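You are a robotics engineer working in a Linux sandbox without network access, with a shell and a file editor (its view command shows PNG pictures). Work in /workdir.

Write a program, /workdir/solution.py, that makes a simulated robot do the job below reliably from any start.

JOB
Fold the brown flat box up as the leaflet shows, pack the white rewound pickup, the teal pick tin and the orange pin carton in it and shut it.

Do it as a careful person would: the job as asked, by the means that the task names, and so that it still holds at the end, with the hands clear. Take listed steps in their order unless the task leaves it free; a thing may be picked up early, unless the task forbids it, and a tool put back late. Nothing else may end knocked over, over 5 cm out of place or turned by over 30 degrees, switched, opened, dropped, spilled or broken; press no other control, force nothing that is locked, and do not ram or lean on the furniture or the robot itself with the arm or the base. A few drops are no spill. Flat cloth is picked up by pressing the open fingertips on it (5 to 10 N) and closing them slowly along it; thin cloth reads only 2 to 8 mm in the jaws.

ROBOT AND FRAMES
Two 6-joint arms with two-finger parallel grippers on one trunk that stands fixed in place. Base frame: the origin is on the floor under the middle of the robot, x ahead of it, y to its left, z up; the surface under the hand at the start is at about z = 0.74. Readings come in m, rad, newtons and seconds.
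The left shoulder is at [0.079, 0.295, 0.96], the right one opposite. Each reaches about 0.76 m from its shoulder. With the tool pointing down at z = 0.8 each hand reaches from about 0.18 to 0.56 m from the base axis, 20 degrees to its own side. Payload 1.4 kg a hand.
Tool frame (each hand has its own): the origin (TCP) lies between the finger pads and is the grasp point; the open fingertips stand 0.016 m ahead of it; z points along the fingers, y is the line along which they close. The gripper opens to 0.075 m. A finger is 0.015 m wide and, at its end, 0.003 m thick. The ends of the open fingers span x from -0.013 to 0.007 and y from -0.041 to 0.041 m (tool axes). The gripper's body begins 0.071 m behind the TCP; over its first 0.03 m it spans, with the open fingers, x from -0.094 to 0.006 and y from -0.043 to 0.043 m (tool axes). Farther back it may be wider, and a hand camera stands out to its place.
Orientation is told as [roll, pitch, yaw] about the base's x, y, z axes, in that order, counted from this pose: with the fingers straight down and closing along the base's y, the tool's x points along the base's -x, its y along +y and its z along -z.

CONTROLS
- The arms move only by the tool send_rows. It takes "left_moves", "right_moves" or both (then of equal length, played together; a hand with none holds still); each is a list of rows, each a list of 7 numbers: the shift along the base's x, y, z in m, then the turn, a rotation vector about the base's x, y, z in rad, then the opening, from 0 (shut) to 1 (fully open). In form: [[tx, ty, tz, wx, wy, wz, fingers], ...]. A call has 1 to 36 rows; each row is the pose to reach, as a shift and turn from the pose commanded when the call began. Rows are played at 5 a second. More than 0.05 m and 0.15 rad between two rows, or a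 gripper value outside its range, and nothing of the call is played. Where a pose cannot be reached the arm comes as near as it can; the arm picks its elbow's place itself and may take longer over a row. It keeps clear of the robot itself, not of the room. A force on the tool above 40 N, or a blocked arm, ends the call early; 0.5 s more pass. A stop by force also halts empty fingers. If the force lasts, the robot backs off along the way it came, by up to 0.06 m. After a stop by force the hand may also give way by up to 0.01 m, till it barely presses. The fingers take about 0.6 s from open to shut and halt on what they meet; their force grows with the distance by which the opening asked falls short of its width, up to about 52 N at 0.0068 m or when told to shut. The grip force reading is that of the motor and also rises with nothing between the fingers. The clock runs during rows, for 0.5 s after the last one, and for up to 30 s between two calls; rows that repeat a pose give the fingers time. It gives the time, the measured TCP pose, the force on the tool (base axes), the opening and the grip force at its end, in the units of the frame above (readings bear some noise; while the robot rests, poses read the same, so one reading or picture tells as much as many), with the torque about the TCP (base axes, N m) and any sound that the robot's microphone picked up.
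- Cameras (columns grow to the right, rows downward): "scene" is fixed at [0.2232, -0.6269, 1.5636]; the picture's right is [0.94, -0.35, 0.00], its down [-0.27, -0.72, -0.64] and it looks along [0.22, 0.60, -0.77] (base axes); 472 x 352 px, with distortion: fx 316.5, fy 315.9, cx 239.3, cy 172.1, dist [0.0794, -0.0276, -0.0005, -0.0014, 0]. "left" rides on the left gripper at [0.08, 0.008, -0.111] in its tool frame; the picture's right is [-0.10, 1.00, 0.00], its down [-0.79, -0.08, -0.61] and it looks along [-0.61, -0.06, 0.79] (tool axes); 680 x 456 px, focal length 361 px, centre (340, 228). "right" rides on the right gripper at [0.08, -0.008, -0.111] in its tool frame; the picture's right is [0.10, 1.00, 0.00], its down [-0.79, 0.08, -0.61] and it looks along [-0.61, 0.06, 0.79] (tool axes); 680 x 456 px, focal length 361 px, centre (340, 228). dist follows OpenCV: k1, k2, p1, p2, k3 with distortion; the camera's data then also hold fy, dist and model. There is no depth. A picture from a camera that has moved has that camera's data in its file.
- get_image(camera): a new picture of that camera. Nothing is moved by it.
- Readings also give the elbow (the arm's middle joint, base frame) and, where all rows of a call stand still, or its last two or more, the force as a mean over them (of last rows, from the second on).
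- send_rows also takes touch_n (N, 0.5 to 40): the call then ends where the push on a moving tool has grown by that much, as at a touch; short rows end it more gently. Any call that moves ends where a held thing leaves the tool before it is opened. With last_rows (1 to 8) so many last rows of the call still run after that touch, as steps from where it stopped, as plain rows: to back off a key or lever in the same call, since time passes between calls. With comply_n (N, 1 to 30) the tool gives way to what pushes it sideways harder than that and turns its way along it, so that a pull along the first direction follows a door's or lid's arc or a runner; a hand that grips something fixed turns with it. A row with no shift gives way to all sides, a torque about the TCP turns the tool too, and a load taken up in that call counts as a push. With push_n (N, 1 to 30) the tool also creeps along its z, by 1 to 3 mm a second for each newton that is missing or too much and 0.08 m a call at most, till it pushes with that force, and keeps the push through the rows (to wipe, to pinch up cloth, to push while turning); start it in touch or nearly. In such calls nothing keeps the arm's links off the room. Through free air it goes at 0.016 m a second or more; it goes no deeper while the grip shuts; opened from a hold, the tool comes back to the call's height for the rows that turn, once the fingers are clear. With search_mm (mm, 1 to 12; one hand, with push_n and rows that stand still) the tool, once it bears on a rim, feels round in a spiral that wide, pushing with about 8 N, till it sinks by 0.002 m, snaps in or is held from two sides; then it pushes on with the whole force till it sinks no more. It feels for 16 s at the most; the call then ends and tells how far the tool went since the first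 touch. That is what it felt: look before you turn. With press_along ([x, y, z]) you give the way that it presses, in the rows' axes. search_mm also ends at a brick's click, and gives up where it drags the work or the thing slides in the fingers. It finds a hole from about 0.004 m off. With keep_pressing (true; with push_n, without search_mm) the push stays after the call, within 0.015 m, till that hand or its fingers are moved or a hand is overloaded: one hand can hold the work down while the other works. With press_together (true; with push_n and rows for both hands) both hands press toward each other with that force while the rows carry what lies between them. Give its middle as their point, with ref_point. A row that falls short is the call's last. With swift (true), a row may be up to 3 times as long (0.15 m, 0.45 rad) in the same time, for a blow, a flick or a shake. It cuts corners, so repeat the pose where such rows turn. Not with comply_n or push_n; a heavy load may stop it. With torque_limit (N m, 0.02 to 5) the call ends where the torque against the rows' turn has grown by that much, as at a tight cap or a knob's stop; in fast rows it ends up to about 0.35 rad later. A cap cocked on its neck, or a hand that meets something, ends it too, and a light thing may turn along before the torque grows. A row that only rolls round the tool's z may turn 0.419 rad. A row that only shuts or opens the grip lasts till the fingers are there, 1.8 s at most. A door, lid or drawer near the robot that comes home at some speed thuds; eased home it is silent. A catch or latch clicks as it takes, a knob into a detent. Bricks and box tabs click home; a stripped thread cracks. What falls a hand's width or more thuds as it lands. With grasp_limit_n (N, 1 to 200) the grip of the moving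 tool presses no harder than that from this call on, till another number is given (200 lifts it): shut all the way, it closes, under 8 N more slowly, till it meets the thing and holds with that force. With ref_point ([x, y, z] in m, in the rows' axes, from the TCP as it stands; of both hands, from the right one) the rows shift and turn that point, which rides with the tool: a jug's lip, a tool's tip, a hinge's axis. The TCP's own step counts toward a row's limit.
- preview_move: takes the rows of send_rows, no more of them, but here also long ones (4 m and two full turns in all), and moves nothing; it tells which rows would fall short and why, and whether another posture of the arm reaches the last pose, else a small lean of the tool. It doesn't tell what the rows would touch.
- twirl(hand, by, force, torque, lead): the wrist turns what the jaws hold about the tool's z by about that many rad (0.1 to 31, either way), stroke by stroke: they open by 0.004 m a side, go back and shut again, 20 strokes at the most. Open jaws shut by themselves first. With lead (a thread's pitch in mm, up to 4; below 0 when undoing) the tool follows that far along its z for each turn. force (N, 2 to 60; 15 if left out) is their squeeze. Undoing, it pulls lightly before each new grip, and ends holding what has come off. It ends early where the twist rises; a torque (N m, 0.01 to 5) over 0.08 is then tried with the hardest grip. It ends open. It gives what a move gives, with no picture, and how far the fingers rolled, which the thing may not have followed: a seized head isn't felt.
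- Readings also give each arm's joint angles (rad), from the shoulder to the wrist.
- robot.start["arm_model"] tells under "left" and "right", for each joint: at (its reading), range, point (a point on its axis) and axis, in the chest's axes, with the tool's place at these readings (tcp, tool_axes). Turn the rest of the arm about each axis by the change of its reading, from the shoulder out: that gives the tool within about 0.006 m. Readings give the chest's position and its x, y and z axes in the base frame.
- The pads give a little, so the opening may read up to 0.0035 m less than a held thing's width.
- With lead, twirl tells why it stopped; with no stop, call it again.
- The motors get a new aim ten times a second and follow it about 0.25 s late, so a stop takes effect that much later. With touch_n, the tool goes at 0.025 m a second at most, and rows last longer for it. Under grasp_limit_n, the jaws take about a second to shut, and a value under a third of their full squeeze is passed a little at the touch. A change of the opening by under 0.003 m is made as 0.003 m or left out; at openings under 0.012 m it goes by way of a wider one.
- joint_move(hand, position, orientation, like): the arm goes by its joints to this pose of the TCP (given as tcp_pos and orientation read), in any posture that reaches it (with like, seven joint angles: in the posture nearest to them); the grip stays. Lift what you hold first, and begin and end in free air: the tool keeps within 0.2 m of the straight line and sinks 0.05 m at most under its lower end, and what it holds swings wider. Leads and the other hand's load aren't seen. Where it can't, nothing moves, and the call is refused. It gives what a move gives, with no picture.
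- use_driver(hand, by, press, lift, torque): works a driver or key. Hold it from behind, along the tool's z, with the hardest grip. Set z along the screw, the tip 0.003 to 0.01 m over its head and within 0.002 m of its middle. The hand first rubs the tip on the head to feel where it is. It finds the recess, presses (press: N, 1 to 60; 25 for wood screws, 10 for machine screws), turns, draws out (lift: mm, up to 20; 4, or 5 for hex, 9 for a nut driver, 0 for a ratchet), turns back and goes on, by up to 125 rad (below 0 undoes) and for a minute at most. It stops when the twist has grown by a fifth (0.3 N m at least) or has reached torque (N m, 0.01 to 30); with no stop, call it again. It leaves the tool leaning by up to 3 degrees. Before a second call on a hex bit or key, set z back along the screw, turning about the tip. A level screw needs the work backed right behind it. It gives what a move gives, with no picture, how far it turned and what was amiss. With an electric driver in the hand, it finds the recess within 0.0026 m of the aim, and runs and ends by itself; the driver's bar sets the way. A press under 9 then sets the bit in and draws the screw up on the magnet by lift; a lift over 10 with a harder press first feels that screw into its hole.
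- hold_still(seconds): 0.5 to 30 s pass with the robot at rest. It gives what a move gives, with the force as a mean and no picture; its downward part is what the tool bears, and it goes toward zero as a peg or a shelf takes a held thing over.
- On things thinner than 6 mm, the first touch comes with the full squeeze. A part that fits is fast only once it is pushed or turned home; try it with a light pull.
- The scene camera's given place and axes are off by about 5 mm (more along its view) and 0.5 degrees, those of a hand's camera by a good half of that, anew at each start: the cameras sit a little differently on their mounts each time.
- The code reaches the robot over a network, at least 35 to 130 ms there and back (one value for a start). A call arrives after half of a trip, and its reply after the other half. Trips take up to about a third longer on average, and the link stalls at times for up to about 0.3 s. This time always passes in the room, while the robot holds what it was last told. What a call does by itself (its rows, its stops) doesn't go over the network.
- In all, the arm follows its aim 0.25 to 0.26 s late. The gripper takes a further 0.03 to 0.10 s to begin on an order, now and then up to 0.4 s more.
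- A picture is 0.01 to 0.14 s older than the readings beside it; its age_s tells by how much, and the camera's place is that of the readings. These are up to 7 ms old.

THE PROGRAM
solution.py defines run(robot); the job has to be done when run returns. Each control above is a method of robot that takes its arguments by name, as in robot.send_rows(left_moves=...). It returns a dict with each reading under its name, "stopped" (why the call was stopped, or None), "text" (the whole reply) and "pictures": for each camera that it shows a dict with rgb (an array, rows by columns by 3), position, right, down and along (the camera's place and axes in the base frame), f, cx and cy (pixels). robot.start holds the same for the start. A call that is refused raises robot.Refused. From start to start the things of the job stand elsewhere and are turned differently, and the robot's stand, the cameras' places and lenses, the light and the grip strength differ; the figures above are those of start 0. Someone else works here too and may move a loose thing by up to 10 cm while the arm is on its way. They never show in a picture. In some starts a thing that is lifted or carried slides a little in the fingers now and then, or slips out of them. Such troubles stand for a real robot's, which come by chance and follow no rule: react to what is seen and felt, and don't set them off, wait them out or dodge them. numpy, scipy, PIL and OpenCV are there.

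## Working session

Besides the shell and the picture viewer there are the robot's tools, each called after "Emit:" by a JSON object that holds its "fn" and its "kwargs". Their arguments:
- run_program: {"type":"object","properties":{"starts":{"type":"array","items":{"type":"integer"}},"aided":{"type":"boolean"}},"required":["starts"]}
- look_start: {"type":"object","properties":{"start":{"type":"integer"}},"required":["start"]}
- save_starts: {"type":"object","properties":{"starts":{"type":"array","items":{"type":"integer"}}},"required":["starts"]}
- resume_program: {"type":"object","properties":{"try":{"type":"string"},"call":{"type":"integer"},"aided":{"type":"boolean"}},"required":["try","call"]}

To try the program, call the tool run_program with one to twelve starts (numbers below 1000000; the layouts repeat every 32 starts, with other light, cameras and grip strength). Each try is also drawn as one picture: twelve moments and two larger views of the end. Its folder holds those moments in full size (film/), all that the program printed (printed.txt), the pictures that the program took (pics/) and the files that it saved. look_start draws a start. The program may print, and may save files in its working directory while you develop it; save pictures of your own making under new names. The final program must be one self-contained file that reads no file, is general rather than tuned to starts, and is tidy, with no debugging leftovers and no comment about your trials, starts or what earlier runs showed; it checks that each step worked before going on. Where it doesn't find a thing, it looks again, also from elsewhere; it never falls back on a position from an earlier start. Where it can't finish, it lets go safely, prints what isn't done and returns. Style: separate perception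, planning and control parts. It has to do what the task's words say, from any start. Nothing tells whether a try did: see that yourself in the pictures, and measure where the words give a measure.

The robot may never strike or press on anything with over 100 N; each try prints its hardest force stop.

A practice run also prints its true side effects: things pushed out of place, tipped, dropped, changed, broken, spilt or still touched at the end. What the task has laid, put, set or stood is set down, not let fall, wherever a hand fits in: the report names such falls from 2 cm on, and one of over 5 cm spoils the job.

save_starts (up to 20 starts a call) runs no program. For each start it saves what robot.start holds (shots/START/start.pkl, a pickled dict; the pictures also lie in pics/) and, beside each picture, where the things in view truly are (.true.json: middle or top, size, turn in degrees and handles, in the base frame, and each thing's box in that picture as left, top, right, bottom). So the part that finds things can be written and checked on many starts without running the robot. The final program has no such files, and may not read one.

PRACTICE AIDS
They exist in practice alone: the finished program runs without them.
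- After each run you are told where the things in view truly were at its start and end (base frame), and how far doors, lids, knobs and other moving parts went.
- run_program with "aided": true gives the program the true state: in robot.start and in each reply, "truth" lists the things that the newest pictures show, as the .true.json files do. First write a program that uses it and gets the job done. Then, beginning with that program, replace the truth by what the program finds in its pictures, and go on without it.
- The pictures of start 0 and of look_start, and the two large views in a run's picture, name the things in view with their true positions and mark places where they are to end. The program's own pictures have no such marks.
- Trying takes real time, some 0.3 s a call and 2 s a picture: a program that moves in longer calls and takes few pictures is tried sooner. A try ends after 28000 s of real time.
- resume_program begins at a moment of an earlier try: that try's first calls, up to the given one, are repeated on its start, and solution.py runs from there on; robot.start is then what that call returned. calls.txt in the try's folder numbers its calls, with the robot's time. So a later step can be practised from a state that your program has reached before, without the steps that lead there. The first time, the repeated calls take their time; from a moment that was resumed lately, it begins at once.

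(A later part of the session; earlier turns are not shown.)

Emit:
{"fn": "run_program", "kwargs": {"starts": [97,100,102,104,107,110,113,116,118,120,123,126]}}

```text
start 97: the program ran to its end; ended at 1014 s after 351 calls; force stops 0; side effects: none; picture: runs/099_start97/film.png
truly, at the start (base frame, m): brown flat box middle [0.384, 0.104, 0.741], turned 84.0 degrees; white rewound pickup middle [0.479, 0.301, 0.749], turned 19.0 degrees; brown flat box inside top [0.382, 0.104, 0.743], turned 84.0 degrees; teal pick tin middle [0.436, -0.117, 0.748], turned 3.0 degrees; orange pin carton middle [0.578, -0.157, 0.748], turned 166.0 degrees; brown flat box right back ear middle [0.319, 0.23, 0.741], turned to 0.0 degrees (shut 90.0, open 0.0); brown flat box right side middle [0.397, 0.221, 0.741], turned to -0.0 degrees (shut 90.0, open 0.0); brown flat box back wall middle [0.306, 0.112, 0.741], turned to -0.0 degrees (shut 90.0, open 0.0); brown flat box left back ear middle [0.294, -0.005, 0.741], turned to 0.0 degrees (shut 90.0, open 0.0); brown flat box left side middle [0.371, -0.013, 0.741], turned to 0.0 degrees (shut 90.0, open 0.0); brown flat box right lid wing middle [0.243, 0.227, 0.741], turned to 0.0 degrees (shut 90.0, open 0.0); brown flat box lid middle [0.234, 0.12, 0.741], turned to -0.0 degrees (shut 90.0, open 0.0); brown flat box right front ear middle [0.476, 0.213, 0.741], turned to -0.0 degrees (shut 90.0, open 0.0); brown flat box left lid wing middle [0.22, 0.014, 0.741], turned to 0.0 degrees (shut 90.0, open 0.0); brown flat box front wall middle [0.462, 0.096, 0.741], turned to -0.0 degrees (shut 90.0, open 0.0); brown flat box left front ear middle [0.451, -0.022, 0.741], turned to 0.0 degrees (shut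 90.0, open 0.0)
truly, at the end (base frame, m): brown flat box inside top [0.371, 0.068, 0.743], turned -69.0 degrees; rectifier valve middle [0.408, -0.331, 0.794], turned -55.0 degrees; small valve middle [0.408, -0.279, 0.778], turned -90.0 degrees; black amplifier knob middle [0.35, -0.42, 0.749], turned -130.0 degrees; power valve middle [0.47, -0.331, 0.788], turned -70.0 degrees; brown flat box left side middle [0.335, 0.157, 0.763], turned to 90.4 degrees (shut 90.0, open 0.0); brown flat box left lid wing middle [0.343, 0.153, 0.766], turned to 98.1 degrees (shut 90.0, open 0.0); small valve middle [0.47, -0.279, 0.778], turned -90.0 degrees; black amplifier knob middle [0.35, -0.48, 0.749], turned -105.0 degrees; brown flat box left back ear middle [0.394, 0.153, 0.763], turned to 89.4 degrees (shut 90.0, open 0.0); valve block middle [0.47, -0.305, 0.749], turned -90.0 degrees; power valve middle [0.532, -0.331, 0.788], turned -120.0 degrees; small valve middle [0.532, -0.279, 0.778], turned -90.0 degrees; brown flat box lid middle [0.376, 0.069, 0.781], turned to 96.3 degrees (shut 90.0, open 0.0); brown flat box wall top middle [0.32, 0.048, 0.784], turned to 93.1 degrees (shut 90.0, open 0.0); brown flat box back wall middle [0.423, 0.088, 0.763], turned to 87.4 degrees (shut 90.0, open 0.0)
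truly, parts that move: brown flat box right back ear turns from 90 (shut) to 0 (open) degrees: 0 at the start, -75.9 to 147.3 on the way, 89.4 at the end; brown flat box right side turns from 90 (shut) to 0 (open) degrees: -0 at the start, -0 to 159.9 on the way, 91.8 at the end; brown flat box back wall turns from 90 (shut) to 0 (open) degrees: -0 at the start, -6 to 90.6 on the way, 87.4 at the end; brown flat box left back ear turns from 90 (shut) to 0 (open) degrees: 0 at the start, -74.4 to 150.5 on the way, 89.4 at the end; brown flat box left side turns from 90 (shut) to 0 (open) degrees: 0 at the start, 0 to 159.5 on the way, 90.4 at the end; brown flat box right lid wing turns from 90 (shut) to 0 (open) degrees: 0 at the start, -0.1 to 172 on the way, 100.7 at the end; brown flat box lid turns from 90 (shut) to 0 (open) degrees: -0 at the start, -1 to 96.3 on the way, 96.3 at the end; brown flat box right front ear turns from 90 (shut) to 0 (open) degrees: -0 at the start, -76 to 151.5 on the way, 89.6 at the end
side: not yet as it should be: left side
wing: not yet as it should be: left wing
wing: the fingertips didn't meet the edge
wing: not yet as it should be: right wing
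pickup: it isn't where it was
The box is folded, packed and shut.

start 100: the program ran to its end; ended at 822 s after 283 calls; force stops 0; side effects: none; picture: runs/099_start100/film.png
truly, at the start (base frame, m): brown flat box middle [0.339, 0.144, 0.741], turned -118.0 degrees; white rewound pickup middle [0.441, 0.35, 0.749], turned 154.0 degrees; brown flat box inside top [0.34, 0.143, 0.743], turned -118.0 degrees; teal pick tin middle [0.478, -0.133, 0.748], turned -8.0 degrees; orange pin carton middle [0.375, -0.131, 0.748], turned 67.0 degrees; brown flat box left front ear middle [0.324, 0.285, 0.741], turned to -0.0 degrees (shut 90.0, open 0.0); brown flat box left side middle [0.394, 0.248, 0.741], turned to 0.0 degrees (shut 90.0, open 0.0); brown flat box front wall middle [0.27, 0.181, 0.741], turned to -0.0 degrees (shut 90.0, open 0.0); brown flat box wall top middle [0.248, 0.192, 0.741], turned to -0.0 degrees (shut 90.0, open 0.0); rectifier valve middle [0.358, -0.281, 0.794], turned -55.0 degrees; brown flat box left back ear middle [0.463, 0.211, 0.741], turned to 0.0 degrees (shut 90.0, open 0.0); black amplifier knob middle [0.3, -0.43, 0.749], turned -105.0 degrees; black amplifier knob middle [0.3, -0.37, 0.749], turned -130.0 degrees; brown flat box inner wall middle [0.226, 0.204, 0.741], turned to -0.0 degrees (shut 90.0, open 0.0); power valve middle [0.42, -0.281, 0.788], turned -70.0 degrees; brown flat box back wall middle [0.407, 0.106, 0.741], turned to -0.0 degrees (shut 90.0, open 0.0)
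truly, at the end (base frame, m): brown flat box middle [0.368, 0.072, 0.741], turned -98.0 degrees; brown flat box inside top [0.37, 0.072, 0.743], turned -98.0 degrees; rectifier valve middle [0.358, -0.281, 0.794], turned -55.0 degrees; small valve middle [0.358, -0.229, 0.778], turned -90.0 degrees; power valve middle [0.42, -0.281, 0.788], turned -70.0 degrees; black amplifier knob middle [0.3, -0.37, 0.749], turned -130.0 degrees; small valve middle [0.42, -0.229, 0.778], turned -90.0 degrees; black amplifier knob middle [0.3, -0.43, 0.749], turned -105.0 degrees; valve block middle [0.42, -0.255, 0.749], turned -90.0 degrees; power valve middle [0.482, -0.281, 0.788], turned -120.0 degrees; brown flat box left side middle [0.382, 0.167, 0.763], turned to 90.0 degrees (shut 90.0, open 0.0); brown flat box left lid wing middle [0.386, 0.159, 0.768], turned to 101.0 degrees (shut 90.0, open 0.0); white power plug middle [0.377, 0.476, 0.745], turned 90.0 degrees; white power lead middle [0.266, 0.5, 0.742]; brown flat box wall top middle [0.315, 0.08, 0.784], turned to 91.3 degrees (shut 90.0, open 0.0); valve amplifier middle [0.45, -0.49, 0.796], turned -90.0 degrees
truly, parts that move: brown flat box left front ear turns from 90 (shut) to 0 (open) degrees: -0 at the start, -75.9 to 150.7 on the way, 89.5 at the end; brown flat box left side turns from 90 (shut) to 0 (open) degrees: 0 at the start, 0 to 159.9 on the way, 90 at the end; brown flat box front wall turns from 90 (shut) to 0 (open) degrees: -0 at the start, -1.6 to 90.6 on the way, 89.3 at the end; brown flat box wall top turns from 90 (shut) to 0 (open) degrees: -0 at the start, -0 to 98.6 on the way, 91.3 at the end; brown flat box left back ear turns from 90 (shut) to 0 (open) degrees: 0 at the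 start, -75.9 to 146.9 on the way, 89.3 at the end; brown flat box inner wall turns from 90 (shut) to 0 (open) degrees: -0 at the start, -0 to 108.3 on the way, 87.7 at the end; brown flat box back wall turns from 90 (shut) to 0 (open) degrees: -0 at the start, -2.7 to 90.6 on the way, 87.2 at the end; brown flat box right front ear turns from 90 (shut) to 0 (open) degrees: -0 at the start, -75.2 to 151.3 on the way, 89.5 at the end
The box is folded, packed and shut.

start 102: the program ran to its end; ended at 897 s after 299 calls; force stops 0; side effects: none; picture: runs/099_start102/film.png
truly, at the start (base frame, m): brown flat box middle [0.363, -0.029, 0.741], turned -103.0 degrees; white rewound pickup middle [0.523, 0.245, 0.749], turned 160.0 degrees; brown flat box inside top [0.365, -0.029, 0.743], turned -103.0 degrees; teal pick tin middle [0.52, -0.24, 0.748], turned -76.0 degrees; orange pin carton middle [0.382, -0.236, 0.748], turned -143.0 degrees; brown flat box right side middle [0.336, -0.144, 0.741], turned to 0.0 degrees (shut 90.0, open 0.0); brown flat box right back ear middle [0.411, -0.161, 0.741], turned to 0.0 degrees (shut 90.0, open 0.0); small valve middle [0.408, -0.329, 0.778], turned -90.0 degrees; brown flat box right front ear middle [0.258, -0.125, 0.741], turned to -0.0 degrees (shut 90.0, open 0.0); rectifier valve middle [0.408, -0.381, 0.794], turned -55.0 degrees; brown flat box left front ear middle [0.312, 0.105, 0.741], turned to -0.0 degrees (shut 90.0, open 0.0); small valve middle [0.47, -0.329, 0.778], turned -90.0 degrees; brown flat box right lid wing middle [0.488, -0.169, 0.741], turned to 0.0 degrees (shut 90.0, open 0.0); brown flat box inner wall middle [0.239, 0.001, 0.741], turned to -0.0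 degrees (shut 90.0, open 0.0); brown flat box wall top middle [0.263, -0.005, 0.741], turned to -0.0 degrees (shut 90.0, open 0.0); brown flat box front wall middle [0.287, -0.011, 0.741], turned to -0.0 degrees (shut 90.0, open 0.0)
truly, at the end (base frame, m): brown flat box middle [0.359, -0.023, 0.741], turned -103.0 degrees; brown flat box inside top [0.361, -0.023, 0.743], turned -103.0 degrees; rectifier valve middle [0.408, -0.381, 0.794], turned -55.0 degrees; small valve middle [0.408, -0.329, 0.778], turned -90.0 degrees; small valve middle [0.47, -0.329, 0.778], turned -90.0 degrees; power valve middle [0.47, -0.381, 0.788], turned -70.0 degrees; white power plug middle [0.427, 0.376, 0.745], turned 90.0 degrees; black amplifier knob middle [0.35, -0.47, 0.749], turned -130.0 degrees; valve block middle [0.47, -0.355, 0.749], turned -90.0 degrees; brown flat box right side middle [0.338, -0.117, 0.763], turned to 90.2 degrees (shut 90.0, open 0.0); brown flat box right lid wing middle [0.344, -0.112, 0.767], turned to 98.6 degrees (shut 90.0, open 0.0); small valve middle [0.532, -0.329, 0.778], turned -90.0 degrees; power valve middle [0.532, -0.381, 0.788], turned -120.0 degrees; brown flat box right front ear middle [0.292, -0.079, 0.763], turned to 89.5 degrees (shut 90.0, open 0.0); black amplifier knob middle [0.35, -0.53, 0.749], turned -105.0 degrees; brown flat box left side middle [0.38, 0.071, 0.763], turned to 89.9 degrees (shut 90.0, open 0.0)
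truly, parts that move: brown flat box right side turns from 90 (shut) to 0 (open) degrees: 0 at the start, 0 to 158.6 on the way, 90.2 at the end; brown flat box right back ear turns from 90 (shut) to 0 (open) degrees: 0 at the start, -71.7 to 147.6 on the way, 89.4 at the end; brown flat box right front ear turns from 90 (shut) to 0 (open) degrees: -0 at the start, -71.7 to 151.9 on the way, 89.5 at the end; brown flat box left front ear turns from 90 (shut) to 0 (open) degrees: -0 at the start, -74.8 to 151.2 on the way, 89.5 at the end; brown flat box right lid wing turns from 90 (shut) to 0 (open) degrees: 0 at the start, 0 to 172 on the way, 98.6 at the end; brown flat box inner wall turns from 90 (shut) to 0 (open) degrees: -0 at the start, -0 to 108.5 on the way, 86.8 at the end; brown flat box wall top turns from 90 (shut) to 0 (open) degrees: -0 at the start, -0 to 98.6 on the way, 92.3 at the end; brown flat box front wall turns from 90 (shut) to 0 (open) degrees: -0 at the start, -0 to 90.6 on the way, 89.3 at the end
catch: the finger lost the inner wall's edge
wing: not yet as it should be: right wing
The box is folded, packed and shut.

start 104: the program ran to its end; ended at 1005 s after 345 calls; force stops 0; side effects: none; picture: runs/099_start104/film.png
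truly, at the start (base frame, m): brown flat box middle [0.242, 0.138, 0.741], turned -123.0 degrees; white rewound pickup middle [0.391, 0.322, 0.749], turned 132.0 degrees; brown flat box inside top [0.244, 0.137, 0.743], turned -123.0 degrees; teal pick tin middle [0.336, -0.116, 0.748], turned -55.0 degrees; orange pin carton middle [0.235, -0.107, 0.748], turned 142.0 degrees; brown flat box right lid wing middle [0.312, -0.036, 0.741], turned to 0.0 degrees (shut 90.0, open 0.0); brown flat box right back ear middle [0.243, -0.003, 0.741], turned to 0.0 degrees (shut 90.0, open 0.0); brown flat box left side middle [0.307, 0.237, 0.741], turned to 0.0 degrees (shut 90.0, open 0.0); brown flat box left front ear middle [0.239, 0.281, 0.741], turned to -0.0 degrees (shut 90.0, open 0.0); brown flat box left back ear middle [0.372, 0.195, 0.741], turned to 0.0 degrees (shut 90.0, open 0.0); brown flat box lid middle [0.369, 0.056, 0.741], turned to -0.0 degrees (shut 90.0, open 0.0); brown flat box right side middle [0.178, 0.039, 0.741], turned to 0.0 degrees (shut 90.0, open 0.0); brown flat box back wall middle [0.308, 0.096, 0.741], turned to -0.0 degrees (shut 90.0, open 0.0); brown flat box front wall middle [0.177, 0.181, 0.741], turned to -0.0 degrees (shut 90.0, open 0.0); brown flat box lid flap middle [0.426, 0.018, 0.741], turned to 0.0 degrees (shut 90.0, open 0.0); small valve middle [0.258, -0.229, 0.778], turned -90.0 degrees
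truly, at the end (base frame, m): brown flat box middle [0.303, 0.084, 0.741], turned -107.0 degrees; white rewound pickup middle [0.323, 0.134, 0.752], turned 163.0 degrees; brown flat box inside top [0.305, 0.083, 0.743], turned -107.0 degrees; teal pick tin middle [0.294, 0.043, 0.751], turned 60.0 degrees; orange pin carton middle [0.314, 0.093, 0.751], turned 163.0 degrees; rectifier valve middle [0.258, -0.281, 0.794], turned -55.0 degrees; power valve middle [0.32, -0.281, 0.788], turned -70.0 degrees; power valve middle [0.382, -0.281, 0.788], turned -120.0 degrees; small valve middle [0.32, -0.229, 0.778], turned -90.0 degrees; small valve middle [0.258, -0.229, 0.778], turned -90.0 degrees; small valve middle [0.382, -0.229, 0.778], turned -90.0 degrees; valve block middle [0.32, -0.255, 0.749], turned -90.0 degrees; brown flat box left side middle [0.331, 0.176, 0.763], turned to 90.0 degrees (shut 90.0, open 0.0); brown flat box left lid wing middle [0.334, 0.168, 0.766], turned to 99.1 degrees (shut 90.0, open 0.0); black amplifier knob middle [0.2, -0.43, 0.749], turned -105.0 degrees; valve amplifier middle [0.35, -0.49, 0.796], turned -90.0 degrees
truly, parts that move: brown flat box right lid wing turns from 90 (shut) to 0 (open) degrees: 0 at the start, 0 to 172 on the way, 100.8 at the end; brown flat box right back ear turns from 90 (shut) to 0 (open) degrees: 0 at the start, -74.3 to 146.3 on the way, 89.4 at the end; brown flat box left side turns from 90 (shut) to 0 (open) degrees: 0 at the start, 0 to 159.7 on the way, 90 at the end; brown flat box left front ear turns from 90 (shut) to 0 (open) degrees: -0 at the start, -75.2 to 151.6 on the way, 89.5 at the end; brown flat box left back ear turns from 90 (shut) to 0 (open) degrees: 0 at the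 start, -75.2 to 148.1 on the way, 89.4 at the end; brown flat box lid turns from 90 (shut) to 0 (open) degrees: -0 at the start, -2.5 to 96.3 on the way, 95.7 at the end; brown flat box right side turns from 90 (shut) to 0 (open) degrees: 0 at the start, 0 to 159.4 on the way, 89.9 at the end; brown flat box back wall turns from 90 (shut) to 0 (open) degrees: -0 at the start, -2.1 to 90.6 on the way, 87.3 at the end
back: the left hand is out of reach at [0.33  0.163 0.853]
back: the left hand is out of reach at [0.332 0.162 0.853]
The box is folded, packed and shut.

start 107: the program ran to its end; ended at 847 s after 289 calls; force stops 0; side effects: none; picture: runs/099_start107/film.png
truly, at the start (base frame, m): brown flat box middle [0.444, 0.048, 0.741], turned -73.0 degrees; white rewound pickup middle [0.557, 0.282, 0.749], turned -65.0 degrees; brown flat box inside top [0.445, 0.048, 0.743], turned -73.0 degrees; teal pick tin middle [0.63, -0.099, 0.748], turned -140.0 degrees; orange pin carton middle [0.32, -0.12, 0.748], turned 14.0 degrees; brown flat box left side middle [0.408, 0.161, 0.741], turned to 0.0 degrees (shut 90.0, open 0.0); brown flat box right front ear middle [0.403, -0.089, 0.741], turned to -0.0 degrees (shut 90.0, open 0.0); brown flat box left front ear middle [0.332, 0.136, 0.741], turned to -0.0 degrees (shut 90.0, open 0.0); brown flat box left back ear middle [0.483, 0.184, 0.741], turned to 0.0 degrees (shut 90.0, open 0.0); brown flat box inner wall middle [0.322, 0.01, 0.741], turned to -0.0 degrees (shut 90.0, open 0.0); brown flat box wall top middle [0.345, 0.017, 0.741], turned to -0.0 degrees (shut 90.0, open 0.0); brown flat box front wall middle [0.369, 0.024, 0.741], turned to -0.0 degrees (shut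 90.0, open 0.0); small valve middle [0.408, -0.279, 0.778], turned -90.0 degrees; brown flat box right side middle [0.479, -0.065, 0.741], turned to 0.0 degrees (shut 90.0, open 0.0); brown flat box left lid wing middle [0.558, 0.197, 0.741], turned to 0.0 degrees (shut 90.0, open 0.0); rectifier valve middle [0.408, -0.331, 0.794], turned -55.0 degrees
truly, at the end (base frame, m): brown flat box inside top [0.385, 0.053, 0.743], turned -84.0 degrees; rectifier valve middle [0.408, -0.331, 0.794], turned -55.0 degrees; small valve middle [0.408, -0.279, 0.778], turned -90.0 degrees; black amplifier knob middle [0.35, -0.42, 0.749], turned -130.0 degrees; power valve middle [0.47, -0.331, 0.788], turned -70.0 degrees; small valve middle [0.47, -0.279, 0.778], turned -90.0 degrees; white power lead middle [0.316, 0.45, 0.742]; brown flat box left side middle [0.374, 0.149, 0.763], turned to 90.0 degrees (shut 90.0, open 0.0); black amplifier knob middle [0.35, -0.48, 0.749], turned -105.0 degrees; brown flat box left lid wing middle [0.38, 0.143, 0.766], turned to 97.9 degrees (shut 90.0, open 0.0); valve block middle [0.47, -0.305, 0.749], turned -90.0 degrees; white power plug middle [0.427, 0.426, 0.745], turned 90.0 degrees; power valve middle [0.532, -0.331, 0.788], turned -120.0 degrees; small valve middle [0.532, -0.279, 0.778], turned -90.0 degrees; white power plug middle [0.427, 0.474, 0.745], turned 90.0 degrees; brown flat box wall top middle [0.33, 0.048, 0.785], turned to 83.8 degrees (shut 90.0, open 0.0)
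truly, parts that move: brown flat box left side turns from 90 (shut) to 0 (open) degrees: 0 at the start, 0 to 159.9 on the way, 90 at the end; brown flat box right front ear turns from 90 (shut) to 0 (open) degrees: -0 at the start, -74.6 to 151.5 on the way, 89.5 at the end; brown flat box left front ear turns from 90 (shut) to 0 (open) degrees: -0 at the start, -75.9 to 151 on the way, 89.5 at the end; brown flat box left back ear turns from 90 (shut) to 0 (open) degrees: 0 at the start, -75.9 to 149.5 on the way, 89.4 at the end; brown flat box inner wall turns from 90 (shut) to 0 (open) degrees: -0 at the start, -0 to 110.3 on the way, 95.2 at the end; brown flat box wall top turns from 90 (shut) to 0 (open) degrees: -0 at the start, -0 to 98.2 on the way, 83.8 at the end; brown flat box front wall turns from 90 (shut) to 0 (open) degrees: -0 at the start, -0 to 90.6 on the way, 89.3 at the end; brown flat box right side turns from 90 (shut) to 0 (open) degrees: 0 at the start, 0 to 159.5 on the way, 89.8 at the end
catch: the finger lost the inner wall's edge
The box is folded, packed and shut.

start 110: the program ran to its end; ended at 977 s after 335 calls; force stops 0; side effects: none; picture: runs/099_start110/film.png
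truly, at the start (base frame, m): brown flat box middle [0.489, -0.052, 0.741], turned 83.0 degrees; white rewound pickup middle [0.452, 0.113, 0.749], turned 16.0 degrees; brown flat box inside top [0.487, -0.052, 0.743], turned 83.0 degrees; teal pick tin middle [0.526, -0.282, 0.748], turned -173.0 degrees; orange pin carton middle [0.336, -0.343, 0.748], turned -140.0 degrees; brown flat box lid flap middle [0.27, -0.027, 0.741], turned to 0.0 degrees (shut 90.0, open 0.0); brown flat box right lid wing middle [0.348, 0.072, 0.741], turned to 0.0 degrees (shut 90.0, open 0.0); brown flat box lid middle [0.338, -0.035, 0.741], turned to -0.0 degrees (shut 90.0, open 0.0); brown flat box right back ear middle [0.425, 0.074, 0.741], turned to 0.0 degrees (shut 90.0, open 0.0); brown flat box back wall middle [0.411, -0.043, 0.741], turned to -0.0 degrees (shut 90.0, open 0.0); brown flat box left lid wing middle [0.324, -0.141, 0.741], turned to 0.0 degrees (shut 90.0, open 0.0); brown flat box left back ear middle [0.398, -0.16, 0.741], turned to 0.0 degrees (shut 90.0, open 0.0); small valve middle [0.408, -0.429, 0.778], turned -90.0 degrees; brown flat box right side middle [0.502, 0.065, 0.741], turned to 0.0 degrees (shut 90.0, open 0.0); rectifier valve middle [0.408, -0.481, 0.794], turned -55.0 degrees; white power lead middle [0.316, 0.3, 0.742]
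truly, at the end (base frame, m): brown flat box middle [0.353, -0.051, 0.741], turned -104.0 degrees; brown flat box inside top [0.355, -0.051, 0.743], turned -104.0 degrees; white power lead middle [0.316, 0.3, 0.742]; yellow patch lead middle [0.306, 0.41, 0.743]; small valve middle [0.408, -0.429, 0.778], turned -90.0 degrees; yellow patch plug middle [0.417, 0.386, 0.747], turned 90.0 degrees; white power plug middle [0.427, 0.324, 0.745], turned 90.0 degrees; white power plug middle [0.427, 0.276, 0.745], turned 90.0 degrees; rectifier valve middle [0.408, -0.481, 0.794], turned -55.0 degrees; brown flat box right side middle [0.329, -0.144, 0.763], turned to 89.7 degrees (shut 90.0, open 0.0); brown flat box right lid wing middle [0.336, -0.139, 0.767], turned to 97.6 degrees (shut 90.0, open 0.0); yellow patch plug middle [0.417, 0.434, 0.747], turned 90.0 degrees; small valve middle [0.47, -0.429, 0.778], turned -90.0 degrees; power valve middle [0.47, -0.481, 0.788], turned -70.0 degrees; valve block middle [0.47, -0.455, 0.749], turned -90.0 degrees; white power plug middle [0.427, 0.497, 0.745], turned 90.0 degrees
truly, parts that move: brown flat box lid flap turns from 90 (shut) to 0 (open) degrees: 0 at the start, 0 to 125.9 on the way, 84.6 at the end; brown flat box right lid wing turns from 90 (shut) to 0 (open) degrees: 0 at the start, 0 to 172 on the way, 97.6 at the end; brown flat box lid turns from 90 (shut) to 0 (open) degrees: -0 at the start, -0.4 to 95.1 on the way, 94.9 at the end; brown flat box right back ear turns from 90 (shut) to 0 (open) degrees: 0 at the start, -75.3 to 146.8 on the way, 89.3 at the end; brown flat box back wall turns from 90 (shut) to 0 (open) degrees: -0 at the start, -1.5 to 90.6 on the way, 87.3 at the end; brown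 flat box left lid wing turns from 90 (shut) to 0 (open) degrees: 0 at the start, 0 to 172 on the way, 100.6 at the end; brown flat box left back ear turns from 90 (shut) to 0 (open) degrees: 0 at the start, -75 to 148.1 on the way, 89.4 at the end; brown flat box right side turns from 90 (shut) to 0 (open) degrees: 0 at the start, 0 to 159.7 on the way, 89.7 at the end
side: not yet as it should be: right side
catch: the finger lost the inner wall's edge
tin: stopped in row 5 (right hand): the held thing left the tool; the commanded pose is now the measured one
The box is folded, packed and shut.

start 113: the program ran to its end; ended at 926 s after 329 calls; force stops 0; side effects: none; picture: runs/099_start113/film.png
truly, at the start (base frame, m): brown flat box middle [0.389, -0.007, 0.741], turned -70.0 degrees; white rewound pickup middle [0.29, 0.227, 0.749], turned -151.0 degrees; brown flat box inside top [0.391, -0.007, 0.743], turned -70.0 degrees; teal pick tin middle [0.484, -0.243, 0.748], turned -171.0 degrees; orange pin carton middle [0.412, -0.194, 0.748], turned 113.0 degrees; brown flat box left side middle [0.349, 0.104, 0.741], turned to 0.0 degrees (shut 90.0, open 0.0); brown flat box left front ear middle [0.274, 0.076, 0.741], turned to -0.0 degrees (shut 90.0, open 0.0); brown flat box left back ear middle [0.422, 0.13, 0.741], turned to 0.0 degrees (shut 90.0, open 0.0); brown flat box front wall middle [0.315, -0.034, 0.741], turned to -0.0 degrees (shut 90.0, open 0.0); brown flat box wall top middle [0.292, -0.042, 0.741], turned to -0.0 degrees (shut 90.0, open 0.0); brown flat box inner wall middle [0.269, -0.051, 0.741], turned to -0.0 degrees (shut 90.0, open 0.0); brown flat box back wall middle [0.463, 0.019, 0.741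], turned to -0.0 degrees (shut 90.0, open 0.0); brown flat box left lid wing middle [0.497, 0.146, 0.741], turned to 0.0 degrees (shut 90.0, open 0.0); brown flat box right front ear middle [0.353, -0.146, 0.741], turned to -0.0 degrees (shut 90.0, open 0.0); small valve middle [0.358, -0.329, 0.778], turned -90.0 degrees; brown flat box lid middle [0.531, 0.044, 0.741], turned to -0.0 degrees (shut 90.0, open 0.0)
truly, at the end (base frame, m): brown flat box middle [0.38, -0.017, 0.741], turned -70.0 degrees; small valve middle [0.358, -0.329, 0.778], turned -90.0 degrees; rectifier valve middle [0.358, -0.381, 0.794], turned -55.0 degrees; small valve middle [0.42, -0.329, 0.778], turned -90.0 degrees; power valve middle [0.42, -0.381, 0.788], turned -70.0 degrees; valve block middle [0.42, -0.355, 0.749], turned -90.0 degrees; small valve middle [0.482, -0.329, 0.778], turned -90.0 degrees; power valve middle [0.482, -0.381, 0.788], turned -120.0 degrees; brown flat box right side middle [0.414, -0.108, 0.763], turned to 90.2 degrees (shut 90.0, open 0.0); brown flat box right lid wing middle [0.416, -0.099, 0.769], turned to 101.4 degrees (shut 90.0, open 0.0); brown flat box wall top middle [0.33, -0.036, 0.785], turned to 83.3 degrees (shut 90.0, open 0.0); brown flat box front wall middle [0.327, -0.037, 0.763], turned to 89.3 degrees (shut 90.0, open 0.0); brown flat box inner wall middle [0.333, -0.035, 0.764], turned to 95.7 degrees (shut 90.0, open 0.0); brown flat box lid flap middle [0.338, -0.033, 0.766], turned to 86.2 degrees (shut 90.0, open 0.0); brown flat box left side middle [0.347, 0.073, 0.763], turned to 90.3 degrees (shut 90.0, open 0.0); brown flat box left lid wing middle [0.353, 0.068, 0.769], turned to 98.6 degrees (shut 90.0, open 0.0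)
truly, parts that move: brown flat box left side turns from 90 (shut) to 0 (open) degrees: 0 at the start, 0 to 159.3 on the way, 90.3 at the end; brown flat box left front ear turns from 90 (shut) to 0 (open) degrees: -0 at the start, -73.8 to 151.8 on the way, 89.6 at the end; brown flat box left back ear turns from 90 (shut) to 0 (open) degrees: 0 at the start, -73.8 to 150.5 on the way, 89.4 at the end; brown flat box front wall turns from 90 (shut) to 0 (open) degrees: -0 at the start, -0 to 90.4 on the way, 89.3 at the end; brown flat box wall top turns from 90 (shut) to 0 (open) degrees: -0 at the start, -0 to 98.3 on the way, 83.3 at the end; brown flat box inner wall turns from 90 (shut) to 0 (open) degrees: -0 at the start, -0 to 110.4 on the way, 95.7 at the end; brown flat box back wall turns from 90 (shut) to 0 (open) degrees: -0 at the start, -1.2 to 90.6 on the way, 87.1 at the end; brown flat box left lid wing turns from 90 (shut) to 0 (open) degrees: 0 at the start, 0 to 172 on the way, 98.6 at the end
side: not yet as it should be: left side
side: the fingertips lost the edge
wing: not yet as it should be: left wing
The box is folded, packed and shut.

start 116: the program ran to its end; ended at 918 s after 311 calls; force stops 0; side effects: none; picture: runs/099_start116/film.png
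truly, at the start (base frame, m): brown flat box middle [0.273, 0.091, 0.741], turned -68.0 degrees; white rewound pickup middle [0.426, 0.359, 0.749], turned -171.0 degrees; brown flat box inside top [0.275, 0.092, 0.743], turned -68.0 degrees; teal pick tin middle [0.465, -0.054, 0.748], turned -21.0 degrees; orange pin carton middle [0.431, -0.145, 0.748], turned -61.0 degrees; brown flat box right front ear middle [0.243, -0.048, 0.741], turned to -0.0 degrees (shut 90.0, open 0.0); brown flat box right side middle [0.317, -0.018, 0.741], turned to 0.0 degrees (shut 90.0, open 0.0); brown flat box front wall middle [0.2, 0.062, 0.741], turned to -0.0 degrees (shut 90.0, open 0.0); brown flat box right back ear middle [0.389, 0.011, 0.741], turned to 0.0 degrees (shut 90.0, open 0.0); brown flat box wall top middle [0.177, 0.052, 0.741], turned to -0.0 degrees (shut 90.0, open 0.0); brown flat box inner wall middle [0.155, 0.043, 0.741], turned to -0.0 degrees (shut 90.0, open 0.0); small valve middle [0.308, -0.229, 0.778], turned -90.0 degrees; brown flat box back wall middle [0.345, 0.121, 0.741], turned to -0.0 degrees (shut 90.0, open 0.0); brown flat box left back ear middle [0.3, 0.23, 0.741], turned to 0.0 degrees (shut 90.0, open 0.0); brown flat box left side middle [0.228, 0.201, 0.741], turned to 0.0 degrees (shut 90.0, open 0.0); small valve middle [0.37, -0.229, 0.778], turned -90.0 degrees
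truly, at the end (base frame, m): brown flat box inside top [0.326, 0.056, 0.743], turned -79.0 degrees; rectifier valve middle [0.308, -0.281, 0.794], turned -55.0 degrees; power valve middle [0.37, -0.281, 0.788], turned -70.0 degrees; small valve middle [0.308, -0.229, 0.778], turned -90.0 degrees; small valve middle [0.37, -0.229, 0.778], turned -90.0 degrees; power valve middle [0.432, -0.281, 0.788], turned -120.0 degrees; black amplifier knob middle [0.25, -0.37, 0.749], turned -130.0 degrees; valve block middle [0.37, -0.255, 0.749], turned -90.0 degrees; small valve middle [0.432, -0.229, 0.778], turned -90.0 degrees; brown flat box left side middle [0.306, 0.15, 0.763], turned to 89.7 degrees (shut 90.0, open 0.0); brown flat box left lid wing middle [0.313, 0.144, 0.767], turned to 100.4 degrees (shut 90.0, open 0.0); valve amplifier middle [0.4, -0.49, 0.796], turned -90.0 degrees; brown flat box lid middle [0.331, 0.057, 0.782], turned to 95.1 degrees (shut 90.0, open 0.0); brown flat box wall top middle [0.272, 0.045, 0.784], turned to 92.9 degrees (shut 90.0, open 0.0); brown flat box back wall middle [0.381, 0.066, 0.763], turned to 87.3 degrees (shut 90.0, open 0.0); brown flat box lid flap middle [0.28, 0.047, 0.763], turned to 84.4 degrees (shut 90.0, open 0.0)
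truly, parts that move: brown flat box right front ear turns from 90 (shut) to 0 (open) degrees: -0 at the start, -75.8 to 151.5 on the way, 89.6 at the end; brown flat box right side turns from 90 (shut) to 0 (open) degrees: 0 at the start, 0 to 159.9 on the way, 91.6 at the end; brown flat box front wall turns from 90 (shut) to 0 (open) degrees: -0 at the start, -0.5 to 90.6 on the way, 89.3 at the end; brown flat box right back ear turns from 90 (shut) to 0 (open) degrees: 0 at the start, -75.7 to 146.4 on the way, 90 at the end; brown flat box wall top turns from 90 (shut) to 0 (open) degrees: -0 at the start, -0 to 98.7 on the way, 92.9 at the end; brown flat box inner wall turns from 90 (shut) to 0 (open) degrees: -0 at the start, -0 to 112 on the way, 86.1 at the end; brown flat box back wall turns from 90 (shut) to 0 (open) degrees: -0 at the start, -6.5 to 90.6 on the way, 87.3 at the end; brown flat box left back ear turns from 90 (shut) to 0 (open) degrees: 0 at the start, -75.8 to 145.4 on the way, 89.3 at the end
catch: the finger lost the inner wall's edge
The box is folded, packed and shut.

start 118: the program ran to its end; ended at 835 s after 293 calls; force stops 0; side effects: none; picture: runs/099_start118/film.png
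truly, at the start (base frame, m): brown flat box middle [0.447, -0.056, 0.741], turned -118.0 degrees; white rewound pickup middle [0.577, 0.131, 0.749], turned -62.0 degrees; brown flat box inside top [0.448, -0.057, 0.743], turned -118.0 degrees; teal pick tin middle [0.564, -0.301, 0.748], turned 71.0 degrees; orange pin carton middle [0.468, -0.319, 0.748], turned -150.0 degrees; yellow patch lead middle [0.356, 0.41, 0.743]; white power lead middle [0.366, 0.3, 0.742]; yellow patch plug middle [0.467, 0.434, 0.747], turned 90.0 degrees; yellow patch plug middle [0.467, 0.386, 0.747], turned 90.0 degrees; rectifier valve middle [0.458, -0.481, 0.794], turned -55.0 degrees; white power plug middle [0.477, 0.497, 0.745], turned 90.0 degrees; white power plug middle [0.477, 0.324, 0.745], turned 90.0 degrees; black amplifier knob middle [0.4, -0.57, 0.749], turned -130.0 degrees; small valve middle [0.458, -0.429, 0.778], turned -90.0 degrees; white power plug middle [0.477, 0.276, 0.745], turned 90.0 degrees; black amplifier knob middle [0.4, -0.63, 0.749], turned -105.0 degrees
truly, at the end (base frame, m): brown flat box middle [0.407, -0.051, 0.741], turned -99.0 degrees; white rewound pickup middle [0.424, 0.008, 0.752], turned -9.0 degrees; teal pick tin middle [0.405, -0.098, 0.751], turned 74.0 degrees; orange pin carton middle [0.412, -0.039, 0.751], turned 172.0 degrees; white power lead middle [0.366, 0.3, 0.742]; yellow patch lead middle [0.356, 0.41, 0.743]; small valve middle [0.458, -0.429, 0.778], turned -90.0 degrees; brown flat box right side middle [0.392, -0.146, 0.763], turned to 90.3 degrees (shut 90.0, open 0.0); brown flat box right lid wing middle [0.398, -0.14, 0.767], turned to 97.9 degrees (shut 90.0, open 0.0); yellow patch plug middle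 [0.467, 0.386, 0.747], turned 90.0 degrees; rectifier valve middle [0.458, -0.481, 0.794], turned -55.0 degrees; white power plug middle [0.477, 0.324, 0.745], turned 90.0 degrees; white power plug middle [0.477, 0.276, 0.745], turned 90.0 degrees; yellow patch plug middle [0.467, 0.434, 0.747], turned 90.0 degrees; brown flat box right back ear middle [0.449, -0.13, 0.763], turned to 89.4 degrees (shut 90.0, open 0.0); small valve middle [0.52, -0.429, 0.778], turned -90.0 degrees
truly, parts that move: brown flat box right side turns from 90 (shut) to 0 (open) degrees: 0 at the start, 0 to 159.3 on the way, 90.3 at the end; brown flat box right front ear turns from 90 (shut) to 0 (open) degrees: -0 at the start, -73.9 to 151.2 on the way, 89.5 at the end; brown flat box right back ear turns from 90 (shut) to 0 (open) degrees: 0 at the start, -73.8 to 148.5 on the way, 89.4 at the end; brown flat box wall top turns from 90 (shut) to 0 (open) degrees: -0 at the start, -0.6 to 98.7 on the way, 88.1 at the end; brown flat box inner wall turns from 90 (shut) to 0 (open) degrees: -0 at the start, -1.1 to 109.3 on the way, 90.9 at the end; brown flat box front wall turns from 90 (shut) to 0 (open) degrees: -0 at the start, -0 to 90.6 on the way, 89.3 at the end; brown flat box left front ear turns from 90 (shut) to 0 (open) degrees: -0 at the start, -75.6 to 151 on the way, 89.6 at the end; brown flat box left side turns from 90 (shut) to 0 (open) degrees: 0 at the start, 0 to 159.8 on the way, 91.8 at the end
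carton: the jaws didn't shut on it as they should
The box is folded, packed and shut.

start 120: the program ran to its end; ended at 967 s after 324 calls; force stops 0; side effects: none; picture: runs/099_start120/film.png
truly, at the start (base frame, m): brown flat box middle [0.325, 0.115, 0.741], turned -85.0 degrees; white rewound pickup middle [0.356, 0.31, 0.749], turned 152.0 degrees; brown flat box inside top [0.327, 0.115, 0.743], turned -85.0 degrees; teal pick tin middle [0.475, -0.125, 0.748], turned -4.0 degrees; orange pin carton middle [0.278, -0.109, 0.748], turned -11.0 degrees; rectifier valve middle [0.308, -0.281, 0.794], turned -55.0 degrees; black amplifier knob middle [0.25, -0.43, 0.749], turned -105.0 degrees; black amplifier knob middle [0.25, -0.37, 0.749], turned -130.0 degrees; valve amplifier middle [0.4, -0.49, 0.796], turned -90.0 degrees; power valve middle [0.37, -0.281, 0.788], turned -70.0 degrees; brown flat box left side middle [0.314, 0.232, 0.741], turned to 0.0 degrees (shut 90.0, open 0.0); brown flat box left back ear middle [0.391, 0.24, 0.741], turned to 0.0 degrees (shut 90.0, open 0.0); brown flat box left front ear middle [0.234, 0.225, 0.741], turned to -0.0 degrees (shut 90.0, open 0.0); power valve middle [0.432, -0.281, 0.788], turned -120.0 degrees; brown flat box back wall middle [0.403, 0.122, 0.741], turned to -0.0 degrees (shut 90.0, open 0.0); small valve middle [0.308, -0.229, 0.778], turned -90.0 degrees
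truly, at the end (base frame, m): brown flat box middle [0.339, 0.129, 0.741], turned -109.0 degrees; white rewound pickup middle [0.359, 0.179, 0.752], turned 161.0 degrees; brown flat box inside top [0.34, 0.128, 0.743], turned -109.0 degrees; teal pick tin middle [0.332, 0.081, 0.751], turned 51.0 degrees; orange pin carton middle [0.344, 0.135, 0.751], turned 161.0 degrees; rectifier valve middle [0.308, -0.281, 0.794], turned -55.0 degrees; power valve middle [0.37, -0.281, 0.788], turned -70.0 degrees; small valve middle [0.308, -0.229, 0.778], turned -90.0 degrees; small valve middle [0.37, -0.229, 0.778], turned -90.0 degrees; black amplifier knob middle [0.25, -0.37, 0.749], turned -130.0 degrees; power valve middle [0.432, -0.281, 0.788], turned -120.0 degrees; brown flat box left side middle [0.37, 0.22, 0.763], turned to 89.9 degrees (shut 90.0, open 0.0); brown flat box left lid wing middle [0.373, 0.212, 0.767], turned to 99.1 degrees (shut 90.0, open 0.0); valve block middle [0.37, -0.255, 0.749], turned -90.0 degrees; black amplifier knob middle [0.25, -0.43, 0.749], turned -105.0 degrees; brown flat box wall top middle [0.288, 0.146, 0.784], turned to 93.0 degrees (shut 90.0, open 0.0)
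truly, parts that move: brown flat box left side turns from 90 (shut) to 0 (open) degrees: 0 at the start, 0 to 160.1 on the way, 89.9 at the end; brown flat box left back ear turns from 90 (shut) to 0 (open) degrees: 0 at the start, -76.5 to 145.2 on the way, 89.3 at the end; brown flat box left front ear turns from 90 (shut) to 0 (open) degrees: -0 at the start, -76.6 to 151.2 on the way, 89.5 at the end; brown flat box back wall turns from 90 (shut) to 0 (open) degrees: -0 at the start, -0.9 to 90.6 on the way, 87.3 at the end; brown flat box front wall turns from 90 (shut) to 0 (open) degrees: -0 at the start, -0 to 90.6 on the way, 89.3 at the end; brown flat box wall top turns from 90 (shut) to 0 (open) degrees: -0 at the start, -0 to 98.7 on the way, 93 at the end; brown flat box inner wall turns from 90 (shut) to 0 (open) degrees: -0 at the start, -0 to 112.9 on the way, 86 at the end; brown flat box right side turns from 90 (shut) to 0 (open) degrees: 0 at the start, 0 to 159.5 on the way, 89.9 at the end
side: not yet as it should be: left side
catch: the finger lost the inner wall's edge
The box is folded, packed and shut.

start 123: the program ran to its end; ended at 844 s after 281 calls; force stops 0; side effects: none; picture: runs/099_start123/film.png
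truly, at the start (base frame, m): brown flat box middle [0.492, -0.089, 0.741], turned -64.0 degrees; white rewound pickup middle [0.424, 0.178, 0.749], turned -158.0 degrees; brown flat box inside top [0.494, -0.088, 0.743], turned -64.0 degrees; teal pick tin middle [0.685, -0.253, 0.748], turned -128.0 degrees; orange pin carton middle [0.388, -0.272, 0.748], turned -174.0 degrees; brown flat box left front ear middle [0.368, -0.019, 0.741], turned to -0.0 degrees (shut 90.0, open 0.0); brown flat box left side middle [0.44, 0.017, 0.741], turned to 0.0 degrees (shut 90.0, open 0.0); brown flat box inner wall middle [0.378, -0.145, 0.741], turned to -0.0 degrees (shut 90.0, open 0.0); small valve middle [0.458, -0.379, 0.778], turned -90.0 degrees; brown flat box wall top middle [0.4, -0.134, 0.741], turned to -0.0 degrees (shut 90.0, open 0.0); brown flat box right front ear middle [0.473, -0.23, 0.741], turned to -0.0 degrees (shut 90.0, open 0.0); brown flat box front wall middle [0.422, -0.123, 0.741], turned to -0.0 degrees (shut 90.0, open 0.0); rectifier valve middle [0.458, -0.431, 0.794], turned -55.0 degrees; brown flat box left back ear middle [0.509, 0.051, 0.741], turned to 0.0 degrees (shut 90.0, open 0.0); small valve middle [0.52, -0.379, 0.778], turned -90.0 degrees; power valve middle [0.52, -0.431, 0.788], turned -70.0 degrees
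truly, at the end (base frame, m): brown flat box inside top [0.39, -0.032, 0.743], turned -76.0 degrees; white power lead middle [0.366, 0.35, 0.742]; small valve middle [0.458, -0.379, 0.778], turned -90.0 degrees; rectifier valve middle [0.458, -0.431, 0.794], turned -55.0 degrees; yellow patch lead middle [0.356, 0.46, 0.743]; brown flat box right side middle [0.412, -0.125, 0.763], turned to 91.8 degrees (shut 90.0, open 0.0); small valve middle [0.52, -0.379, 0.778], turned -90.0 degrees; white power plug middle [0.477, 0.326, 0.745], turned 90.0 degrees; white power plug middle [0.477, 0.374, 0.745], turned 90.0 degrees; yellow patch plug middle [0.467, 0.436, 0.747], turned 90.0 degrees; power valve middle [0.52, -0.431, 0.788], turned -70.0 degrees; black amplifier knob middle [0.4, -0.52, 0.749], turned -130.0 degrees; valve block middle [0.52, -0.405, 0.749], turned -90.0 degrees; brown flat box wall top middle [0.336, -0.046, 0.785], turned to 83.7 degrees (shut 90.0, open 0.0); brown flat box front wall middle [0.333, -0.047, 0.763], turned to 89.3 degrees (shut 90.0, open 0.0); brown flat box inner wall middle [0.34, -0.045, 0.764], turned to 95.3 degrees (shut 90.0, open 0.0)
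truly, parts that move: brown flat box left front ear turns from 90 (shut) to 0 (open) degrees: -0 at the start, -76.6 to 151.5 on the way, 89.6 at the end; brown flat box left side turns from 90 (shut) to 0 (open) degrees: 0 at the start, 0 to 160.1 on the way, 90.2 at the end; brown flat box inner wall turns from 90 (shut) to 0 (open) degrees: -0 at the start, -2.8 to 109.4 on the way, 95.3 at the end; brown flat box wall top turns from 90 (shut) to 0 (open) degrees: -0 at the start, -2.7 to 98.7 on the way, 83.7 at the end; brown flat box right front ear turns from 90 (shut) to 0 (open) degrees: -0 at the start, -74.8 to 151.1 on the way, 89.6 at the end; brown flat box front wall turns from 90 (shut) to 0 (open) degrees: -0 at the start, -0 to 90.6 on the way, 89.3 at the end; brown flat box left back ear turns from 90 (shut) to 0 (open) degrees: 0 at the start, -76.6 to 147.5 on the way, 89.4 at the end; brown flat box back wall turns from 90 (shut) to 0 (open) degrees: -0 at the start, -1.4 to 90.6 on the way, 87.4 at the end
The box is folded, packed and shut.

start 126: the program ran to its end; ended at 868 s after 291 calls; force stops 0; side effects: none; picture: runs/099_start126/film.png
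truly, at the start (base frame, m): brown flat box middle [0.322, -0.011, 0.741], turned -81.0 degrees; white rewound pickup middle [0.495, 0.24, 0.749], turned -122.0 degrees; brown flat box inside top [0.324, -0.011, 0.743], turned -81.0 degrees; teal pick tin middle [0.474, -0.18, 0.748], turned -51.0 degrees; orange pin carton middle [0.312, -0.207, 0.748], turned 9.0 degrees; brown flat box left side middle [0.303, 0.106, 0.741], turned to 0.0 degrees (shut 90.0, open 0.0); brown flat box right side middle [0.341, -0.128, 0.741], turned to 0.0 degrees (shut 90.0, open 0.0); brown flat box left back ear middle [0.38, 0.118, 0.741], turned to 0.0 degrees (shut 90.0, open 0.0); small valve middle [0.358, -0.329, 0.778], turned -90.0 degrees; brown flat box right front ear middle [0.262, -0.14, 0.741], turned to -0.0 degrees (shut 90.0, open 0.0); brown flat box left front ear middle [0.224, 0.092, 0.741], turned to -0.0 degrees (shut 90.0, open 0.0); small valve middle [0.42, -0.329, 0.778], turned -90.0 degrees; brown flat box right back ear middle [0.418, -0.115, 0.741], turned to 0.0 degrees (shut 90.0, open 0.0); brown flat box back wall middle [0.4, 0.001, 0.741], turned to -0.0 degrees (shut 90.0, open 0.0); rectifier valve middle [0.358, -0.381, 0.794], turned -55.0 degrees; brown flat box front wall middle [0.245, -0.024, 0.741], turned to -0.0 degrees (shut 90.0, open 0.0)
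truly, at the end (base frame, m): brown flat box inside top [0.378, -0.017, 0.743], turned -81.0 degrees; rectifier valve middle [0.358, -0.381, 0.794], turned -55.0 degrees; small valve middle [0.358, -0.329, 0.778], turned -90.0 degrees; small valve middle [0.42, -0.329, 0.778], turned -90.0 degrees; power valve middle [0.42, -0.381, 0.788], turned -70.0 degrees; valve block middle [0.42, -0.355, 0.749], turned -90.0 degrees; small valve middle [0.482, -0.329, 0.778], turned -90.0 degrees; power valve middle [0.482, -0.381, 0.788], turned -120.0 degrees; brown flat box right side middle [0.392, -0.113, 0.763], turned to 89.9 degrees (shut 90.0, open 0.0); brown flat box right lid wing middle [0.396, -0.105, 0.767], turned to 100.7 degrees (shut 90.0, open 0.0); brown flat box left side middle [0.362, 0.078, 0.763], turned to 90.3 degrees (shut 90.0, open 0.0); brown flat box left lid wing middle [0.368, 0.072, 0.767], turned to 98.6 degrees (shut 90.0, open 0.0); brown flat box wall top middle [0.324, -0.026, 0.785], turned to 84.8 degrees (shut 90.0, open 0.0); brown flat box front wall middle [0.321, -0.026, 0.763], turned to 89.3 degrees (shut 90.0, open 0.0); brown flat box inner wall middle [0.328, -0.025, 0.764], turned to 94.2 degrees (shut 90.0, open 0.0); brown flat box lid flap middle [0.332, -0.024, 0.763], turned to 84.5 degrees (shut 90.0, open 0.0)
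truly, parts that move: brown flat box left side turns from 90 (shut) to 0 (open) degrees: 0 at the start, 0 to 159.6 on the way, 90.3 at the end; brown flat box right side turns from 90 (shut) to 0 (open) degrees: 0 at the start, 0 to 159.4 on the way, 89.9 at the end; brown flat box left back ear turns from 90 (shut) to 0 (open) degrees: 0 at the start, -74.8 to 147.8 on the way, 89.4 at the end; brown flat box right front ear turns from 90 (shut) to 0 (open) degrees: -0 at the start, -74.1 to 151.3 on the way, 89.5 at the end; brown flat box left front ear turns from 90 (shut) to 0 (open) degrees: -0 at the start, -74.8 to 151.5 on the way, 89.5 at the end; brown flat box right back ear turns from 90 (shut) to 0 (open) degrees: 0 at the start, -74.1 to 147.7 on the way, 89.3 at the end; brown flat box back wall turns from 90 (shut) to 0 (open) degrees: -0 at the start, -2.4 to 90.6 on the way, 87.3 at the end; brown flat box front wall turns from 90 (shut) to 0 (open) degrees: -0 at the start, -0 to 90.6 on the way, 89.3 at the end
side: not yet as it should be: left side
The box is folded, packed and shut.
```

```bash
cd /workdir && cp solution.py sol_v1_099.py && ls runs/099_start97 runs/099_start97/film && cat dev/mont.py
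```

```text
runs/099_start97:
calls.txt
film
film.png
pics
printed.txt
solution.py

runs/099_start97/film:
00_0s.png
01_29s.png
02_85s.png
03_114s.png
04_176s.png
05_221s.png
06_322s.png
07_399s.png
08_556s.png
09_691s.png
10_930s.png
11_1014s.png
import cv2,glob,numpy as np,sys
# usage: mont.py out cols scale files...
out,cols,sc=sys.argv[1],int(sys.argv[2]),float(sys.argv[3])
ims=[]
for f in sys.argv[4:]:
    im=cv2.imread(f)
    if 'left' in f.split('/')[-1] or 'right' in f.split('/')[-1]: im=im[::-1,::-1]
    im=cv2.resize(im,(int(680*sc),int(456*sc)),interpolation=cv2.INTER_AREA if sc<1 else cv2.INTER_CUBIC)
    cv2.putText(im,f.split('/')[-1][:-4],(3,14),0,0.5,(0,255,255),1); ims.append(im)
while len(ims)%cols: ims.append(ims[0]*0)
cv2.imwrite(out,np.vstack([np.hstack(ims[i:i+cols]) for i in range(0,len(ims),cols)]))
```

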